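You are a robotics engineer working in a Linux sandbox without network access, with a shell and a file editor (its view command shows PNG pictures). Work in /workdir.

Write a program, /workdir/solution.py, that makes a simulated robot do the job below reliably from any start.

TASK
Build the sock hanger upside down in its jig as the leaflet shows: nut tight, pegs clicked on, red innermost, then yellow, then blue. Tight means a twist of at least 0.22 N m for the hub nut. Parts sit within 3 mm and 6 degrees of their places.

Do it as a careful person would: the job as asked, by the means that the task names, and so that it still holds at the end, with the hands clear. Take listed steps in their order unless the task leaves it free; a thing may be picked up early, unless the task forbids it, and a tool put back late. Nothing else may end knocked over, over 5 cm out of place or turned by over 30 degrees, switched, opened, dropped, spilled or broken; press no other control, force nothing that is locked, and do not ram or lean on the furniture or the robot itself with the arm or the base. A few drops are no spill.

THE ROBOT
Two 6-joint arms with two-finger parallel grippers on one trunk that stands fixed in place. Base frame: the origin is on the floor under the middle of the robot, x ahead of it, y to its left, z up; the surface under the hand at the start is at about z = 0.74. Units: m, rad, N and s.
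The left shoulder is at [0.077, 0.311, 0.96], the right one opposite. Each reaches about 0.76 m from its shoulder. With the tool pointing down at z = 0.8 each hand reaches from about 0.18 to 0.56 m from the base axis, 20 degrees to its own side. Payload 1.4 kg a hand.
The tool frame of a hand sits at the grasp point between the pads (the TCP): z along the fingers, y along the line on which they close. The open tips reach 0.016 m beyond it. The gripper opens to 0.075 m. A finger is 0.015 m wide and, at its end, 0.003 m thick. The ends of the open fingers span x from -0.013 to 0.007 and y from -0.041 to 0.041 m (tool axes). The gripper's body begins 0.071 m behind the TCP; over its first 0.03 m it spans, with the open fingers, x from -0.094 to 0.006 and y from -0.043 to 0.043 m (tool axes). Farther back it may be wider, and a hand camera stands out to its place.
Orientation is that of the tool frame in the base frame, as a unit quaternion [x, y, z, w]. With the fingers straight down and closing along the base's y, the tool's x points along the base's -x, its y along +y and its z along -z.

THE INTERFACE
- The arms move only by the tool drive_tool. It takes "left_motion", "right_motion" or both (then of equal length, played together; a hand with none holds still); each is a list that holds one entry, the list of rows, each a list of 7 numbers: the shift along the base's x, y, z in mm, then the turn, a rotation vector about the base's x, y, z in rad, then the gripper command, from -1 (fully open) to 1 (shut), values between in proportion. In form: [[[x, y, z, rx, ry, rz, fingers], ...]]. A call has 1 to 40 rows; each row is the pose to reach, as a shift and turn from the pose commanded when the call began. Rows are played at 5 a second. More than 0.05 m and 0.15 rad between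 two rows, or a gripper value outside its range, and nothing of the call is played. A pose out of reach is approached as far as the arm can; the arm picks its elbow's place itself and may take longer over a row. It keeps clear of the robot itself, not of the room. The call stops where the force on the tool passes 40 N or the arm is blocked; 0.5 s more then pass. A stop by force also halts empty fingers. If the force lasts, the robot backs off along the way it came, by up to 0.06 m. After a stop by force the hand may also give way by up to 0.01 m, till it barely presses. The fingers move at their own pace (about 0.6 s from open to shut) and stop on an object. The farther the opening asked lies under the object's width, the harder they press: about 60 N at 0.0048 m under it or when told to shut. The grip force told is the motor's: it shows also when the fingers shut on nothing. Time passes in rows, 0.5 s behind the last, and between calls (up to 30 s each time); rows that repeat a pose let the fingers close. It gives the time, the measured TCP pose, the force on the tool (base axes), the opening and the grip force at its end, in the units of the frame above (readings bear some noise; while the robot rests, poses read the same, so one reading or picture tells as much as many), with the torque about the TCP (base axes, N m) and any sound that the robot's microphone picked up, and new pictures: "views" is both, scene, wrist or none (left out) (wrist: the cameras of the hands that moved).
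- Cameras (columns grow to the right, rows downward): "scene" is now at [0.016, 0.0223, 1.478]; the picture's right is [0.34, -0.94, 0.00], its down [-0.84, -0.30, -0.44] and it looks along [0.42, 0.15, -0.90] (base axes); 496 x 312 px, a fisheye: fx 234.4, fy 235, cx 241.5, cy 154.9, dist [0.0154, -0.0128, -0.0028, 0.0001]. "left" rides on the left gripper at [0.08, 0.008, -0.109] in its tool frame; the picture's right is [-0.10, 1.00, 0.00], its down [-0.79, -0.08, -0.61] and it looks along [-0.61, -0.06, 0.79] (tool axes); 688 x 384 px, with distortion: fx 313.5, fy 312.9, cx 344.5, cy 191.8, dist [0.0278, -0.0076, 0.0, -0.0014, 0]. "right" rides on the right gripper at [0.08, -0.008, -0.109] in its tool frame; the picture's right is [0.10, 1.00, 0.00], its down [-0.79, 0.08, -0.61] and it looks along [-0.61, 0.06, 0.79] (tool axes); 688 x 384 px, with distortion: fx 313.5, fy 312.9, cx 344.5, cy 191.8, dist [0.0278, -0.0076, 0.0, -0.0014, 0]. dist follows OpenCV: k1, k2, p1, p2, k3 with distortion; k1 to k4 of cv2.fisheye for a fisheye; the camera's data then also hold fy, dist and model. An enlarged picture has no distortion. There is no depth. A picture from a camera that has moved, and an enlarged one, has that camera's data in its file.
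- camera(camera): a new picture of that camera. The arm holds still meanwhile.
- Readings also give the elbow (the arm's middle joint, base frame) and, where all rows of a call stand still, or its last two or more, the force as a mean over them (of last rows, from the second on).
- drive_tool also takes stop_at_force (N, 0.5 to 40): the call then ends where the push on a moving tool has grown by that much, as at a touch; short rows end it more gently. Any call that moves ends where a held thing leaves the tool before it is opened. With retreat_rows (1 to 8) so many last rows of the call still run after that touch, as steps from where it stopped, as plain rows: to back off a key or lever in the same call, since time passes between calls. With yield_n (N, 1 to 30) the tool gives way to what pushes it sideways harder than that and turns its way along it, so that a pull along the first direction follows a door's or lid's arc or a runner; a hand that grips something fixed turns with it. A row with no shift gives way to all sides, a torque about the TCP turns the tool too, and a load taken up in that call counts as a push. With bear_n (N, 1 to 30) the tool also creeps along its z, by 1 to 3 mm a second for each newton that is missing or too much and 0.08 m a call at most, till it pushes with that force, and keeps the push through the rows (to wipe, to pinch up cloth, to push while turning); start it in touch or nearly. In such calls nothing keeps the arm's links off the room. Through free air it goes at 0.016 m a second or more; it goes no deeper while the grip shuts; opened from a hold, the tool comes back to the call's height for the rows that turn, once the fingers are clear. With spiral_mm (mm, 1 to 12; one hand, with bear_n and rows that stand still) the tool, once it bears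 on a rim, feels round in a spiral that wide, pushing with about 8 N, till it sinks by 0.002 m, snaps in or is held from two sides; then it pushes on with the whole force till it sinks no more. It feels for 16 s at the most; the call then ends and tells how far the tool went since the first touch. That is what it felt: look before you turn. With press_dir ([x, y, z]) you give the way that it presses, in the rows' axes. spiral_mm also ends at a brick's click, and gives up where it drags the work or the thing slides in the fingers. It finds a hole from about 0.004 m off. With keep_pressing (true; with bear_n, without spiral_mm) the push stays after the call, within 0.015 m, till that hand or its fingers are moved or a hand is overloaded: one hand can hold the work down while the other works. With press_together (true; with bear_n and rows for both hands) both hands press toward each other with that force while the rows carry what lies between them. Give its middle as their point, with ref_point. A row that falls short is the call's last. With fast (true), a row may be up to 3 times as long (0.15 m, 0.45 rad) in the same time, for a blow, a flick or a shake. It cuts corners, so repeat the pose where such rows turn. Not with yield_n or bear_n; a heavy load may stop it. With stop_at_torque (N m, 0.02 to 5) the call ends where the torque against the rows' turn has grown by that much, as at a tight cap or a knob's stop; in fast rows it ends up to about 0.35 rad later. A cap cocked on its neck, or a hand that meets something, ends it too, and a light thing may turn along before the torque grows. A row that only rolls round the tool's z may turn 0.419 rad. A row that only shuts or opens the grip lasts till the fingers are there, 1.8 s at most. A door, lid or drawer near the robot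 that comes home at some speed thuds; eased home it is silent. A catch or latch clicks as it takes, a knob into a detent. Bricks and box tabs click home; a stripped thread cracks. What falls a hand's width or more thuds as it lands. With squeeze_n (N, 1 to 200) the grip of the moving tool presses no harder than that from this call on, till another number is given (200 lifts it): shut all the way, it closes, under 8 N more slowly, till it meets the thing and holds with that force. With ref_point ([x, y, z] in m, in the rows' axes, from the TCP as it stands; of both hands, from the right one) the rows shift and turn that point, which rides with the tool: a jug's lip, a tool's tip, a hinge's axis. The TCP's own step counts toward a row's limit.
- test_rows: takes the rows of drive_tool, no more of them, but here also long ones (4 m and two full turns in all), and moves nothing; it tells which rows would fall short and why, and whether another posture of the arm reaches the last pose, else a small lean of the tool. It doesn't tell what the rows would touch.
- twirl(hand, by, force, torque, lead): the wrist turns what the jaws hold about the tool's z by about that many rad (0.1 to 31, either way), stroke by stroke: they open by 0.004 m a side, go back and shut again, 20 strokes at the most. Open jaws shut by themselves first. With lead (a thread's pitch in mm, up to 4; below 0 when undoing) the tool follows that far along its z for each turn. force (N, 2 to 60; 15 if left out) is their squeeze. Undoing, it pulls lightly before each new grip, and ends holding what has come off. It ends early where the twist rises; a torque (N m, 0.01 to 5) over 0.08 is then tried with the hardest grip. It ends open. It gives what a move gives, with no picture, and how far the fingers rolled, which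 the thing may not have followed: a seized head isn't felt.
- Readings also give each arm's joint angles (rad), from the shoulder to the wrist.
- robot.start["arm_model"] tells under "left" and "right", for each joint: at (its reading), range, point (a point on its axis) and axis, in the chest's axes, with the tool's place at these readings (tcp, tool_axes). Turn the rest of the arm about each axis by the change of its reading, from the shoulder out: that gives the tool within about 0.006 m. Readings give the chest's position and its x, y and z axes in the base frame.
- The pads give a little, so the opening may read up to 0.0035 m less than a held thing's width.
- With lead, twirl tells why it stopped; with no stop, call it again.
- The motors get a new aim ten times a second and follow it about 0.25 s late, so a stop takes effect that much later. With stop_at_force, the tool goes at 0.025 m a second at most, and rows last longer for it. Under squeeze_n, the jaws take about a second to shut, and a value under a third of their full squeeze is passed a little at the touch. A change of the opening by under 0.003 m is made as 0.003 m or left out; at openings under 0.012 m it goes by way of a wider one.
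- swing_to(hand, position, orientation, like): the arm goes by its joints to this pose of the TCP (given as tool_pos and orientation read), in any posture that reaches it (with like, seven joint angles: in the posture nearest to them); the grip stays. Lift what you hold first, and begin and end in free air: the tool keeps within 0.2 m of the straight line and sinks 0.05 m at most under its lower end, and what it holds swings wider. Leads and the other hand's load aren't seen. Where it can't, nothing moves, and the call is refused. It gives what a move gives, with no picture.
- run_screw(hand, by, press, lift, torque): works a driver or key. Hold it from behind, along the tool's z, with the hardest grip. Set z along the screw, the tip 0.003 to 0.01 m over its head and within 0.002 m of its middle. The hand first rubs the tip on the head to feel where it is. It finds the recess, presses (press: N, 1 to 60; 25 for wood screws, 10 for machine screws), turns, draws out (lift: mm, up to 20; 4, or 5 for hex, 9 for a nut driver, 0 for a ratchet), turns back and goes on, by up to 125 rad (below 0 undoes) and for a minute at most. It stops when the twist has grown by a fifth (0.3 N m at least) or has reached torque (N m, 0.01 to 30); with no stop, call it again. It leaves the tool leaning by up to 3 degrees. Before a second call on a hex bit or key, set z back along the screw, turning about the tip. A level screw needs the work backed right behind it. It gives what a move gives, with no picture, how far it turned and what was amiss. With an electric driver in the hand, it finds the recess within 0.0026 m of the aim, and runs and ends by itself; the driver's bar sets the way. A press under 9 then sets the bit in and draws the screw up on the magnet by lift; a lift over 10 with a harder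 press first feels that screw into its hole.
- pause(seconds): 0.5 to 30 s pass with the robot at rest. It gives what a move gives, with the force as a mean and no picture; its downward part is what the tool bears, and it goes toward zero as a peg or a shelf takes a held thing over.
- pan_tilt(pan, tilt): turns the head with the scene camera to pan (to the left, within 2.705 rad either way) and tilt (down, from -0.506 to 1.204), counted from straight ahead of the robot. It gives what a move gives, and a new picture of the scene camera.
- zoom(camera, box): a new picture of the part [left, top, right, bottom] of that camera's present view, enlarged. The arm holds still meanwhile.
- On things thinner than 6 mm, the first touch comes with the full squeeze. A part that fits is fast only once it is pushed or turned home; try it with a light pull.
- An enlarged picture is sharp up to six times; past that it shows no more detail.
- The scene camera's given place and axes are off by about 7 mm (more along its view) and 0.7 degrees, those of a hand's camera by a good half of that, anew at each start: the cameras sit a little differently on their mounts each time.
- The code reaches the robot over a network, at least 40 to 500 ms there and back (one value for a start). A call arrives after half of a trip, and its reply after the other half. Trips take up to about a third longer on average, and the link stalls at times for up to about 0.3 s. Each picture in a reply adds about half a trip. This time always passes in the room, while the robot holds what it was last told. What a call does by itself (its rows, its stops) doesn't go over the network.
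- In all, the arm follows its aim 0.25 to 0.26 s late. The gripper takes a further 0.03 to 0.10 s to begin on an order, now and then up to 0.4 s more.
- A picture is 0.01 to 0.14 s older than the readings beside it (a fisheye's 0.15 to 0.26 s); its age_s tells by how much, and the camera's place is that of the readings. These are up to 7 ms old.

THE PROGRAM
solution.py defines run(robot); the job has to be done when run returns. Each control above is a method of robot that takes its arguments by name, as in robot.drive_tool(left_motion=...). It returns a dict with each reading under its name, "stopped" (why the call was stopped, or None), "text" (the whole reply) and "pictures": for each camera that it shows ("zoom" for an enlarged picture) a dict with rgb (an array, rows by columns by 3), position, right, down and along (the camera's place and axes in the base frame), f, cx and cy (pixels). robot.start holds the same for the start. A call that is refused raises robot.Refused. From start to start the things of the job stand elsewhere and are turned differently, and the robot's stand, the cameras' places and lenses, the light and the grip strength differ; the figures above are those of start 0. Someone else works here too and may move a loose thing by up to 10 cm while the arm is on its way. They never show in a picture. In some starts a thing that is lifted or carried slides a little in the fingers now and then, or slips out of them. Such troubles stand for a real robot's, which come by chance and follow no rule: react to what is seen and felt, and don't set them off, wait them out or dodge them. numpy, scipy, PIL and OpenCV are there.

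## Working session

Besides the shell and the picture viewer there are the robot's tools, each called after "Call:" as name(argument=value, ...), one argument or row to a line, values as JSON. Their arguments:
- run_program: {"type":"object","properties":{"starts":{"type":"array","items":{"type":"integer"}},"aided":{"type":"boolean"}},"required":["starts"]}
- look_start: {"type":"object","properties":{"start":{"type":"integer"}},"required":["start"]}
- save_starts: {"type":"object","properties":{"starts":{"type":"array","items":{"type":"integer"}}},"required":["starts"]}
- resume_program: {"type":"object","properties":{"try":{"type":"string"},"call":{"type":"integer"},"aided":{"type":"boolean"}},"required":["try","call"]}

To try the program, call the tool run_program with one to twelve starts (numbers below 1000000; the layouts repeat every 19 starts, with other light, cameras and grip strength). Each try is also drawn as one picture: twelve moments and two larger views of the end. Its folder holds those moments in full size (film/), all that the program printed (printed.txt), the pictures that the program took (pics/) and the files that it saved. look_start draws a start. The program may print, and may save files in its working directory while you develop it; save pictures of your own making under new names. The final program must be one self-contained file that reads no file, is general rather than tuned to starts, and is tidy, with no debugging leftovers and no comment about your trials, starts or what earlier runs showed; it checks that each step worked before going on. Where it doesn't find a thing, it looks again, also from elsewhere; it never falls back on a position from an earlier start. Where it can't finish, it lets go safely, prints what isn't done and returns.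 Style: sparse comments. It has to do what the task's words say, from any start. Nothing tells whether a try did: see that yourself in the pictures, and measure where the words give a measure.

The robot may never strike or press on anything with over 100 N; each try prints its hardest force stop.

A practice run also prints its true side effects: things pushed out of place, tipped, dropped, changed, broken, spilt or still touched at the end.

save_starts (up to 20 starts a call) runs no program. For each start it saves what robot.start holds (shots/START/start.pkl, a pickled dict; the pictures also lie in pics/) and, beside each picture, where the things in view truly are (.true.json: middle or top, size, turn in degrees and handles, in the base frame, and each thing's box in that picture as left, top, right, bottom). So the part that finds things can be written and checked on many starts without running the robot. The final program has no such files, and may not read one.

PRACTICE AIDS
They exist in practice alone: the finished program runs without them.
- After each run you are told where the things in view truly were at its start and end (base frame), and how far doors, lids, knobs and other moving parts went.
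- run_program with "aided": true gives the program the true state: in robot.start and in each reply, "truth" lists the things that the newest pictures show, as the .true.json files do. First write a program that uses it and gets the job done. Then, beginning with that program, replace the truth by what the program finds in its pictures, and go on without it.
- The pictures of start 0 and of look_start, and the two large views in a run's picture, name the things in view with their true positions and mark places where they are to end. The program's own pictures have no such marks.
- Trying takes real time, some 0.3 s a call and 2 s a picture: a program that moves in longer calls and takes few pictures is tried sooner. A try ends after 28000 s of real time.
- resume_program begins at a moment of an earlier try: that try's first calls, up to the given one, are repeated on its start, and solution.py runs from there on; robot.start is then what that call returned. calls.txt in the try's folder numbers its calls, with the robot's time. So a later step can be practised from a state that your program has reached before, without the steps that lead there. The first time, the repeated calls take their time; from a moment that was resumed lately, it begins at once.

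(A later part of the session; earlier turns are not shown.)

```bash
cd /workdir && ls && wc -l src/*.py
```

```text
ana1.pkl
ana1.py
ana2.py
ana3.py
base.py
build.py
bundle.py
bundle2.py
cal.py
dbg.py
dev.py
ed.py
feas.py
fitfin.py
fitjig.py
fitjig2.py
fitparts.py
fitpeg.py
jigfit.pkl
jigfit2.pkl
lay.py
lay19.py
mont.py
nutfeas.py
pics
runs
see.py
shots
solution.py
src
start0
sv.py
t
tr.py
v
   263 src/a_geom.py
    71 src/b_parts.py
   138 src/c_fit.py
   330 src/d_hand.py
   270 src/e_find.py
   158 src/f_plan.py
   194 src/g_cell.py
   235 src/h_hold.py
   388 src/i_job.py
    76 src/z_debug.py
  2123 total
```

```bash
cd /workdir && cat src/a_geom.py src/d_hand.py
```

```text
from collections import Counter, namedtuple
from functools import partial
from itertools import product

import cv2
import numpy as np
from scipy.linalg import block_diag
from scipy.optimize import linear_sum_assignment
from scipy.spatial import ConvexHull
from scipy.spatial.transform import Rotation

MM = 1e-3
DEG = np.pi / 180
UP = np.array([0., 0., 1.])


# ---------------------------------------------------------------- poses

def unit(v):
    v = np.asarray(v, float)
    return v / np.maximum(np.linalg.norm(v, axis=-1, keepdims=True), 1e-12)


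def pose(p=(0, 0, 0), R=None):
    T = np.eye(4)
    T[:3, 3] = p
    if R is not None:
        T[:3, :3] = R
    return T


def shift(x=0., y=0., z=0.):
    return pose((x, y, z))


def turn(x=0., y=0., z=0.):
    return pose(R=cv2.Rodrigues(np.array([x, y, z], float))[0])


def flat(x, y, z, yaw):
    return shift(x, y, z) @ turn(z=yaw)


def inv(T):
    return pose(-T[:3, :3].T @ T[:3, 3], T[:3, :3].T)


def apply(T, X):
    return np.asarray(X, float) @ T[:3, :3].T + T[:3, 3]


def rotvec(R):
    return Rotation.from_matrix(R[:3, :3]).as_rotvec()


def twist(v):
    return shift(*v[:3]) @ turn(*v[3:])


def untwist(T):
    return np.r_[T[:3, 3], rotvec(T)]


def yaw_of(T):
    return np.arctan2(T[1, 0], T[0, 0])


def lean_of(T):
    return np.arccos(np.clip(T[2, 2], -1, 1))


def wrap(a, period=2 * np.pi):
    return (a + period / 2) % period - period / 2


# ---------------------------------------------------------------- shapes (in mm)

def box(x0, x1, y0, y1, z0, z1):
    return np.array([[x, y, z] for x in (x0, x1) for y in (y0, y1) for z in (z0, z1)], float)


def prism(profile, axis, a, b):
    return np.array([np.insert(np.array(p, float), axis, c) for p in profile for c in (a, b)])


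def circle(r, z, x=0., y=0., n=24):
    a = np.arange(n) * 2 * np.pi / n
    return np.c_[x + r * np.cos(a), y + r * np.sin(a), np.full(n, z)]


def lathe(profile, x=0., y=0., n=24):
    return np.vstack([circle(r, z, x, y, n) for r, z in profile])


def spun(points, quarter):
    return apply(turn(z=quarter * np.pi / 2), points)


def hull_edges(points):
    hull = ConvexHull(points)
    planes = hull.equations
    edges = []
    for i, (face, others) in enumerate(zip(hull.simplices, hull.neighbors)):
        for k, j in enumerate(others):
            if j > i and planes[i, :3] @ planes[j, :3] < 0.9995:
                edges.append((*np.delete(face, k), i, j))
    keep = np.unique(np.round(planes / [1, 1, 1, 100], 4), axis=0, return_index=True)[1]
    return planes[keep], [(a, b, planes[i, :3], planes[j, :3]) for a, b, i, j in edges]


class Model:
    """A union of convex solids, with points along its edges; rims are the outlines of holes.

    Of a dark body only the silhouette shows."""

    def __init__(self, solids, rims=(), step=2.5, dark=False):
        self.dark = dark
        planes, edges, base = [], [], 0
        for points in solids:
            p, e = hull_edges(points)
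            planes.append(p)
            edges += [(a + base, b + base, m, n, m @ n < 0.85) for a, b, m, n in e]
            base += len(points)
        for points, normal in rims:
            k = len(points)
            edges += [(base + i, base + (i + 1) % k, normal, normal, True) for i in range(k)]
            base += k
        self.solids = [s * MM for s in solids]
        self.corners = np.vstack(list(solids) + [r[0] for r in rims]) * MM
        self.planes = np.vstack(planes) * [1, 1, 1, MM]
        self.first = np.cumsum([0] + [len(p) for p in planes[:-1]])
        a, b, m, n, sharp = (np.array(c) for c in zip(*edges))
        span = self.corners[b] - self.corners[a]
        length = np.linalg.norm(span, axis=1)
        count = np.maximum(1, np.round(length / (step * MM)).astype(int))
        e = np.repeat(np.arange(len(a)), count)
        t = (np.concatenate([np.arange(c) for c in count]) + 0.5) / count[e]
        X = self.corners[a[e]] + t[:, None] * span[e]
        is_rim = np.all(m[e] == n[e], axis=1)
        keep = is_rim | self.creased(X, unit(span[e]), m[e], sharp[e])
        e, t = e[keep], t[keep]
        self.ends = a[e], b[e], t
        self.X, self.tangent = X[keep], unit(span[e])
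        self.m, self.n, self.sharp = m[e], n[e], sharp[e]
        self.length = (length / count)[e]
        self.centre = (self.corners.min(0) + self.corners.max(0)) / 2
        self.radius = np.linalg.norm(self.corners - self.centre, axis=1).max()

    def distance(self, X):
        d = X @ self.planes[:, :3].T + self.planes[:, 3]
        return np.maximum.reduceat(d, self.first, axis=1).min(1)

    def creased(self, X, tangent, normal, sharp):
        """False for edges that lie buried, or in the joint between two flush solids."""
        side = np.cross(tangent, normal)
        angles = (np.arange(36) + 0.5) * np.pi / 18
        inside = sum((self.distance(X + 0.25 * MM * (np.cos(a) * normal + np.sin(a) * side)) < 0) * 1
                     for a in angles)
        return (np.abs(inside - 18) > 3 * sharp) & (inside < 34)

    def hides(self, eye, X, grow=-0.15 * MM):
        """Whether the body lies between the eye and the points (all in its own frame)."""
        d0 = (self.planes[:, :3] @ eye + self.planes[:, 3] - grow).astype(np.float32)
        slope = (X - eye).astype(np.float32) @ self.planes[:, :3].T.astype(np.float32)
        slope[slope == 0] = 1e-12
        t = -d0 / slope
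        enter = np.maximum.reduceat(np.where(slope < 0, t, -np.inf), self.first, axis=1)
        leave = np.minimum.reduceat(np.where(slope > 0, t, np.inf), self.first, axis=1)
        return ((enter < leave) & (enter < 1) & (leave > 0)).any(1)

    def outline(self, eye):
        """Indices of the edge points that may show from the eye."""
        a = np.einsum('ij,ij->i', eye - self.X, self.m) > 0
        b = np.einsum('ij,ij->i', eye - self.X, self.n) > 0
        if not self.dark:
            return np.flatnonzero((a != b) | (a & b & self.sharp))
        i = np.flatnonzero(a != b)
        ray = self.X[i] - eye
        aside = 0.5 * MM * unit(np.cross(self.tangent[i], ray))
        return i[self.hides(eye, eye + 3 * (ray + aside), 0) != self.hides(eye, eye + 3 * (ray - aside), 0)]


# ---------------------------------------------------------------- pictures

class Picture:
    def __init__(self, data):
        self.rgb = np.ascontiguousarray(data['rgb'])
        self.h, self.w = self.rgb.shape[:2]
        axes = np.array([data['right'], data['down'], data['along']], float).T
        self.told = pose(data['position'], Rotation.from_matrix(axes).as_matrix())
        self.f = np.array([data['f'], data.get('fy', data['f'])], float)
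        self.c = np.array([data['cx'], data['cy']], float)
        self.dist = np.array(data['dist'], float) if 'dist' in data else None
        self.fisheye = data.get('model') == 'fisheye'
        self.soft = cv2.GaussianBlur(self.rgb.astype(np.float32), (0, 0), 0.8)
        self.tone = np.log(self.soft + 25)
        self.maps = None
        self.index = data.get('index', -1)  # DEBUG

    def project(self, X):
        X = np.atleast_2d(X)
        p = X[:, :2] / np.maximum(X[:, 2:], 1e-3)
        if self.dist is not None:
            k, r2 = self.dist, (p ** 2).sum(1, keepdims=True)
            if self.fisheye:
                r = np.sqrt(r2) + 1e-9
                t = np.arctan(r)
                p = p / r * t * (1 + k[0] * t**2 + k[1] * t**4 + k[2] * t**6 + k[3] * t**8)
            else:
                r2 = np.minimum(r2, 3)
                xy = 2 * p[:, :1] * p[:, 1:]
                p = p * (1 + k[0] * r2 + k[1] * r2**2) + xy * k[[2, 3]] + (r2 + 2 * p**2) * k[[3, 2]]
        return p * self.f + self.c

    def rays(self, uv):
        uv = np.array(uv, float).reshape(-1, 1, 2)
        K = np.array([[self.f[0], 0, self.c[0]], [0, self.f[1], self.c[1]], [0, 0, 1]])
        if self.fisheye:
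            p = cv2.fisheye.undistortPoints(uv, K, self.dist)
        else:
            p = cv2.undistortPoints(uv, K, self.dist)
        return np.c_[p.reshape(-1, 2), np.ones(len(uv))]

    def holds(self, uv, margin=0):
        return ((uv >= margin) & (uv <= [self.w - 1 - margin, self.h - 1 - margin])).all(-1)

    def sample(self, image, uv):
        uv = uv.astype(np.float32)
        return cv2.remap(image, uv[..., 0], uv[..., 1], cv2.INTER_LINEAR, borderMode=cv2.BORDER_REPLICATE)

    def contrast(self, uv, normal, reach):
        """The colour step across each edge point, at whole pixels from -reach to reach along its normal."""
        s = np.arange(-reach - 1, reach + 2)[None, :, None]
        along = normal[:, None, ::-1] * [-1, 1]
        line = uv[:, None] + s * normal[:, None]
        value = sum(self.sample(self.soft, line + k * along) for k in (-3, -1.5, 0, 1.5, 3)) / 5
        step = (value[:, 2:] - value[:, :-2]) / 2 / (value.mean((1, 2), keepdims=True) + 25)
        grey = step.mean(2, keepdims=True)
        return np.sqrt((grey[..., 0] * (1 if reach < 7 else 0.3)) ** 2 + 2 * ((step - grey) ** 2).sum(2))

    def nearest_edges(self, uv, normal, reach):
        g = self.contrast(uv, normal, reach)
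        s = np.arange(-reach + 1, reach)
        mid = g[:, 1:-1]
        peak = (mid >= g[:, :-2]) & (mid > g[:, 2:])
        merit = peak * mid / (mid + 0.05) * np.exp(-(s / (0.75 * reach)) ** 2)
        k, i = merit.argmax(1), np.arange(len(g))
        a, b, c = g[i, k], g[i, k + 1], g[i, k + 2]
        offset = s[k] + np.clip(0.5 * (a - c) / np.minimum(a - 2 * b + c, -1e-9), -0.5, 0.5)
        return offset, peak[i, k] * b ** 2 / (b ** 2 + 0.02 ** 2)

    def oriented(self):
        """Edge strength (0 to 1) across each of eight directions."""
        if self.maps is None:
            gx, gy = (cv2.Sobel(self.tone, cv2.CV_32F, *d) / 8 for d in ((1, 0), (0, 1)))
            gx, gy = (np.dstack([g.mean(2), 1.4 * (g - g.mean(2, keepdims=True))]) for g in (gx, gy))
            xx, xy, yy = (gx * gx).sum(2), (gx * gy).sum(2), (gy * gy).sum(2)
            maps = []
            for a in np.arange(8) * np.pi / 8:
                g = np.maximum(0, np.cos(2 * a) * (xx - yy) + 2 * np.sin(2 * a) * xy).astype(np.float32)
                maps.append(g / (xx + yy + 0.025 ** 2))
            self.maps = np.array(maps) ** 2
        return self.maps


# ---------------------------------------------------------------- an arm with its hand and camera

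JOINTS = [0, 1, 3, 4, 5, 6]
STIFFNESS = np.array([80., 80., 80., 10., 10., 10.])
JOINT_LEVERS = np.array([.45, .45, .35, .28, .25, .22])
PARKED = np.array([-1.3, 0.09, 1.6, 1.42, np.pi / 2, 0])
SUBSETS = [np.array([k >> j & 1 for j in range(6)], bool) for k in range(64)]
FULL_OPEN = 0.075


class Trouble(Exception):
    pass


class Lost(Trouble):
    """A thing is not where it should be."""


class Chain:
    """The arm's geometry as its motors read it."""

    def __init__(self, start, side):
        m = start['arm_model'][side]
        chest = pose(start['chest position'], Rotation.from_matrix(np.array(start['chest axes']).T).as_matrix())
        self.at = np.array(m['at'])[JOINTS]
        self.low, self.high = np.array(m['range'])[JOINTS].T
        self.points = apply(chest, np.array(m['point'])[JOINTS])
        self.axes = unit(np.array(m['axis'])[JOINTS] @ chest[:3, :3].T)
        self.tool = chest @ pose(m['tcp'], Rotation.from_matrix(np.array(m['tool_axes']).T).as_matrix())

    def forward(self, q):
        """The tool's pose, and each joint's point and axis."""
        R, t = np.eye(3), np.zeros(3)
        points, axes = np.empty((6, 3)), np.empty((6, 3))
        for k, (p, a) in enumerate(zip(self.points, self.axes)):
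            points[k], axes[k] = R @ p + t, R @ a
            R = R @ cv2.Rodrigues(a * (q[k] - self.at[k]))[0]
            t = points[k] - R @ p
        return pose(t, R) @ self.tool, points, axes

    def jacobian(self, q, point=None):
        T, points, axes = self.forward(q)
        return T, np.vstack([np.cross(axes, (T[:3, 3] if point is None else point) - points).T, axes.T])

    def inverse(self, goal, seed=None):
        if seed is None:
            away, now = goal[:3, 3] - 0.17 * goal[:3, 2] - self.points[0], np.cross(self.axes[1], UP)
            swing = wrap(np.arctan2(away[1], away[0]) - np.arctan2(now[1], now[0]))
            seed = np.array([self.at[0] + swing * self.axes[0, 2], 0.6, 1.2, 0.9, np.pi / 2, 0])
            T, _, axes = self.forward(seed)
            seed[5] = np.arctan2(np.cross(T[:3, 1], goal[:3, 1]) @ axes[5], T[:3, 1] @ goal[:3, 1])
        q, scale = np.array(seed, float), np.repeat([1, 0.2], 3)
        for _ in range(25):
            T, J = self.jacobian(q)
            miss = scale * np.r_[goal[:3, 3] - T[:3, 3], cv2.Rodrigues(goal[:3, :3] @ T[:3, :3].T)[0][:, 0]]
            if np.abs(miss).max() < 2e-5:
                q[5] = wrap(q[5])
                return q
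            J = J * scale[:, None]
            step = np.linalg.solve(J.T @ J + 1e-6 * np.eye(6), J.T @ miss)
            q += step * min(1, 0.5 / np.abs(step).max())
        return None

    def slack(self, q):
        """How far the joints are from their ends, and the arm from full stretch."""
        return min((q - self.low).min(), (self.high - q).min(), q[2] - 0.33)


class Hand:
    # The calibration: joint offsets, their local changes, play, sag, the camera's mount and the base.
    OFFSET, LOCAL, PLAY, SAG, MOUNT, BASE = (slice(k, k + 6) for k in range(0, 36, 6))
    LOCAL_SD = 0.002

    def __init__(self, robot, side):
        self.robot, self.side = robot, side
        self.chain = Chain(robot.start, side)
        self.q = self.chain.at.copy()
        self.read(robot.start)
        self.aim = self.q.copy()
        self.grip, self.held = -1.0, None
        first = Picture(robot.start['pictures'][side])
        self.optics = np.array([first.w, first.h]), first.f, first.c
        self.told_lens = inv(self.reading) @ first.told
        self.lens = self.told_lens
        self.x = np.zeros(36)
        self.x[self.PLAY] = 0.002
        self.P = np.diag(np.r_[0.012, 0.015, 0.015, 0.045, 0.04, 0.04, [self.LOCAL_SD] * 6, [0.002] * 6, [0.04] * 6,
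                               [0.001] * 3, [0.008] * 3, 0.01, 0.01, 0.004, 0.004, 0.004, 0.012] ** 2)
        self.side_of_play = np.zeros(6)
        self.lead = np.array([[7, 24, 14, 16, 14, 13], [-7, -23, -21, -15, -14, -14]]) * 1e-3

    def read(self, reply):
        side = self.side
        self.reply = reply
        self.reading = pose(reply[side + '_tool_pos'], Rotation.from_quat(reply[side + '_orientation']).as_matrix())
        self.opening = reply[side + '_opening']
        self.force = np.array(reply[side + '_force'])
        q = np.array(reply[side + '_joint angles'])[JOINTS]
        T, J = self.chain.jacobian(q)
        miss = np.r_[self.reading[:3, 3] - T[:3, 3], rotvec(self.reading @ inv(T))]
        weight = np.repeat([30., 0.7], 3)
        self.before, self.q = self.q, q + np.linalg.solve((J.T * weight) @ J + np.eye(6), (J.T * weight) @ miss)

    def take(self, reply):
        self.read(reply)
        moved = self.q - self.before
        self.side_of_play = np.clip(self.side_of_play - moved / 0.003, -1, 1)
        keep = np.ones(36)
        keep[self.LOCAL] = np.exp(-np.abs(moved) / 0.1 - np.abs(moved).max() / 0.5 - 0.02)
        self.x *= keep
        self.P = self.P * np.outer(keep, keep) + np.diag((1 - keep ** 2) * self.LOCAL_SD ** 2)

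    def moments(self, q):
        T, points, axes = self.chain.forward(q)
        return (np.cross(apply(T, [-0.04, 0, -0.09]) - points, -UP) * axes).sum(1)

    def bent(self, q):
        x = self.x
        return x[self.OFFSET] + x[self.LOCAL] + x[self.PLAY] * self.side_of_play + x[self.SAG] * self.moments(q)

    def flange(self):
        return self.lens @ twist(self.x[self.MOUNT]) @ inv(self.lens)

    def tool(self, q=None):
        """Where the fingers truly are."""
        q = self.q if q is None else q
        return twist(self.x[self.BASE]) @ self.chain.forward(q + self.bent(q))[0] @ self.flange()

    def solve(self, goal, seed=None, slack=0.04):
        q = self.chain.inverse(inv(twist(self.x[self.BASE])) @ goal @ inv(self.flange()), seed)
        if q is None:
            return None
        q = q - self.bent(q - self.bent(q))
        return q if self.chain.slack(q) >= slack else None

    def camera(self):
        """The camera's pose, and its derivatives by the calibration."""
        T = self.tool() @ self.lens
        _, points, axes = self.chain.forward(self.q + self.bent(self.q))
        into = adjoint(inv(T))
        J = into @ np.vstack([np.cross(points, axes).T, axes.T])
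        return T, np.hstack([J, J, J * self.side_of_play, J * self.moments(self.q), np.eye(6), into])

    def camera_spread(self):
        H = self.camera()[1]
        return H @ self.P @ H.T + spread(0.1, 0.1, 0.1, 0.02, 0.02, 0.02)

    def learn(self, seen, cov):
        """Takes over a camera pose that was fitted with camera_spread() as its prior."""
        prior = self.camera_spread()
        gain = self.P @ self.camera()[1].T @ np.linalg.inv(prior)
        for _ in range(3):
            self.x += gain @ untwist(inv(self.camera()[0]) @ seen)
        self.P -= gain @ (prior - cov) @ gain.T
        self.P = (self.P + self.P.T) / 2

    def parts(self, opening=None):
        half = (self.opening if opening is None else opening) / 2
        return [(FINGERS[s], shift(y=s * half)) for s in (1, -1)] + [(PALM, np.eye(4))]

    def picture(self, around=None, zoom=1.0):
        """The whole view, or an enlargement around a point of the camera's frame."""
        if around is None:
            return Picture(self.robot.camera(camera=self.side)['pictures'][self.side])
        size, f, c = self.optics
        half = size / 2 / zoom
        centre = np.clip(around[:2] / around[2] * f + c, half, size - half)
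        corners = [int(v) for v in (*np.ceil(centre - half), *(centre + half))]
        return Picture(self.robot.zoom(camera=self.side, box=corners)['pictures']['zoom'])

    # ------------------------------------------------------------ moving

    def play(self, aims, **options):
        """Plays joint aims as rows; returns why the robot stopped, or None."""
        steps, last, T0 = [], self.aim, self.chain.forward(self.aim)[0]
        for q in aims:
            q = np.clip(q, self.chain.low + 0.004, self.chain.high - 0.004)
            T = self.chain.forward(q)[0]
            n = 1 + int(max(np.linalg.norm(T[:3, 3] - T0[:3, 3]) / 0.044, np.linalg.norm(rotvec(T @ inv(T0))) / 0.135))
            steps += [last + (q - last) * (k + 1) / n for k in range(n)]
            last, T0 = q, T
        for k in range(0, len(steps), 40):
            T0 = self.chain.forward(self.aim)[0]
            poses = [self.chain.forward(q)[0] for q in steps[k:k + 40]]
            rows = [[*((T[:3, 3] - T0[:3, 3]) / MM).tolist(), *rotvec(T @ inv(T0)).tolist(), self.grip] for T in poses]
            reply = self.robot.drive_tool(**{self.side + '_motion': [rows]}, views='none', **options)
            self.take(reply)
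            self.aim = steps[k:k + 40][-1]
            trace(self, steps[k:k + 40], options)  # DEBUG
            if reply['stopped'] or 'out of reach' in reply['text']:
                log('STOP', reply['stopped'], [l for l in reply['text'].split('\n') if 'reach' in l])  # DEBUG
                self.rest_here()
                self.check_load()
                return reply['stopped'] or 'out of reach'
            self.check_load()
        return None

    def check_load(self):
        if self.held and self.opening < min(self.held.grasp.width / 2, 5 * MM):
            name, self.held = self.held.name, None
            raise Lost(f'the {name} slipped out of the fingers')

    def rest_here(self):
        """A stop leaves the robot with an aim of its own; this gives it a known one again."""
        self.aim = np.clip(self.q, self.chain.low + 0.01, self.chain.high - 0.01)
        T = self.chain.forward(self.aim)[0]
        try:
            self.take(self.robot.swing_to(hand=self.side, position=T[:3, 3].tolist(), like=np.insert(self.aim, 2, 0).tolist(),
                                          orientation=Rotation.from_matrix(T[:3, :3]).as_quat().tolist()))
        except self.robot.Refused:
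            log('swing refused')  # DEBUG
            pass

    def leading(self, way):
        """What to add to an aim so that friction lets the joints arrive: they go the way given, or stay."""
        return np.where(way > 0, self.lead[0], np.where(way < 0, self.lead[1], self.lead.mean(0)))

    def follow(self, path, pace=0.035, push=None, **options):
        """Goes along joint way points, pace metres to a row, slower at both ends; a push at the TCP lasts."""
        path = np.array([self.q] + list(path))
        length = np.r_[0, np.cumsum(np.linalg.norm(np.diff(path, axis=0) * JOINT_LEVERS, axis=1) + 1e-9)]
        n = max(2, int(np.ceil(length[-1] / pace)) + 2)
        speed = np.minimum(np.minimum(np.arange(n) + 1.5, np.arange(n)[::-1] + 1.0), 3)
        at = np.cumsum(speed) / speed.sum() * length[-1]
        qs = np.array([np.interp(at, length, column) for column in path.T]).T
        aims, way, anchor = [], np.zeros(6), self.q.copy()
        for q in qs:
            going = np.abs(q - anchor) > 0.003
            way[going], anchor[going] = np.sign(q - anchor)[going], q[going]
            aims.append(q + self.leading(way) + (0 if push is None else self.pressing(q, self.tool(q)[:3, 3], push)))
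        if push is not None:
            return self.play(aims + aims[-1:], **options)
        stopped = self.play(aims + [aims[-1], qs[-1] + self.leading(0 * way)], **options)
        if not stopped and length[-1] > 0.06:
            sure = np.abs(qs[-1] - qs[-3]) > 0.01
            for j in np.flatnonzero(sure):
                self.lead[int(way[j] < 0), j] += 0.25 * np.clip(qs[-1, j] - self.q[j], -0.008, 0.008)
        return stopped

    def line(self, *goals, step=0.01):
        """Joint way points of straight moves of the tool, or None."""
        q, path = self.q, []
        for start, goal in zip((self.tool(),) + goals, goals):
            change = untwist(inv(start) @ goal)
            n = 1 + int(max(np.linalg.norm(change[:3]) / step, np.linalg.norm(change[3:]) / 0.1))
            for k in range(n):
                q = self.solve(start @ twist(change * (k + 1) / n), q, slack=-0.02)
                if q is None:
                    return None
                path.append(q)
        return path

    def raised(self, q, by):
        """A joint pose with the tool about so much higher; it may lean differently."""
        goal, weight = self.chain.forward(q)[0][:3, 3] + by * UP, np.repeat([1, 0.02], 3)[:, None]
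        for part in (0.5, 1, 1):
            T, J = self.chain.jacobian(q)
            q = q + part * np.linalg.solve(J.T @ (J * weight) + 0.003 * np.eye(6), J[:3].T @ (goal - T[:3, 3]))
            q = np.clip(q, self.chain.low + 0.02, self.chain.high - 0.02)
        return q

    def align(self, point, goal, tolerance, tries=14):
        """Brings a frame that rides on the tool to the goal, moving the fewest joints that will do.

        The tolerances are mm along, and degrees about, the goal's axes."""
        scale = 1 / (np.array(tolerance) * np.repeat([MM, DEG], 3))
        scatter = np.array([1.2, 4, 4, 2, 1.5, 1.5]) * 1e-3
        extra = np.zeros((2, 6))
        for attempt in range(tries + 1):
            T = self.tool() @ point
            miss = -untwist(inv(goal) @ T) * scale
            if np.abs(miss).max() < 1 or attempt == tries:
                break
            J = self.chain.jacobian(self.q + self.bent(self.q), apply(inv(twist(self.x[self.BASE])), T[:3, 3]))[1]
            J = np.vstack([goal[:3, :3].T @ J[:3], goal[:3, :3].T @ J[3:]]) * scale[:, None]
            best = None
            for subset in SUBSETS[1:]:
                A = J[:, subset]
                change = np.linalg.solve(A.T @ A + 100 * np.eye(subset.sum()), A.T @ miss)
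                cost = ((miss - A @ change) ** 2).sum() + ((A * scatter[subset]) ** 2).sum() * 0.35
                if best is None or cost < best[0]:
                    best = cost, subset, change
            change = np.zeros(6)
            change[best[1]] = best[2]
            way, down = np.sign(change), (change < 0) * 1
            slack = np.abs(self.x[self.PLAY] * (self.side_of_play + way))
            aim = self.q + change + way * slack
            push = self.leading(way) + way * extra[down, range(6)]
            rest = self.leading(0 * way)
            if self.play([aim + rest + 0.8 * (push - rest), aim + push, aim + push, aim + rest]):
                return False
            short = np.clip((aim - self.q) * way, -0.004, 0.004)
            stuck = best[1] & (np.abs(self.q - self.before) < 0.0006)
            extra[down, range(6)] += np.where(stuck, 0.12 * np.abs(push - rest), 0.5 * short)
        self.nudges = attempt  # DEBUG
        return np.abs(miss).max() < 1.5

    def sinking(self, point):
        """The way that a point goes, for each metre that it sinks, when only the shoulder moves; and the shoulder's turn."""
        way = self.chain.jacobian(self.q + self.bent(self.q), apply(inv(twist(self.x[self.BASE])), point))[1][:3, 1]
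        return way / -way[2], 1 / -way[2]

    def pressing(self, q, point, force):
        """What to add to an aim so that the arm pushes with a force at a point."""
        J = self.chain.jacobian(q + self.bent(q), apply(inv(twist(self.x[self.BASE])), point))[1]
        return J[:3].T @ force / STIFFNESS

    def relax(self):
        self.play([self.q + self.leading(np.zeros(6))] * 2)

    def push(self, goal, point, force, rows=5, hold=2):
        """Goes straight to the goal while a push at a point grows to the force; the push lasts."""
        path = self.line(goal, step=0.004)
        if path is None:
            raise Trouble('a pose is out of reach')
        change = path[-1] - self.q
        lead = self.leading(np.where(np.abs(change) > 0.004, change, 0))
        first, load = self.aim - self.q, self.pressing(path[-1], point, force)
        qs = np.array([self.q] + path)
        aims = []
        for part in np.linspace(0, 1, max(rows, len(path)) + 1)[1:]:
            q = np.array([np.interp(part, np.linspace(0, 1, len(qs)), column) for column in qs.T])
            aims.append(q + lead + (first - lead) * (1 - part) ** 2 + load * part)
        return self.play(aims + aims[-1:] * hold)

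    def set_grip(self, opening, **options):
        self.grip = float(np.clip(1 - 2 * opening / FULL_OPEN, -1, 1))
        return self.play([self.aim] * 2, **options)
```

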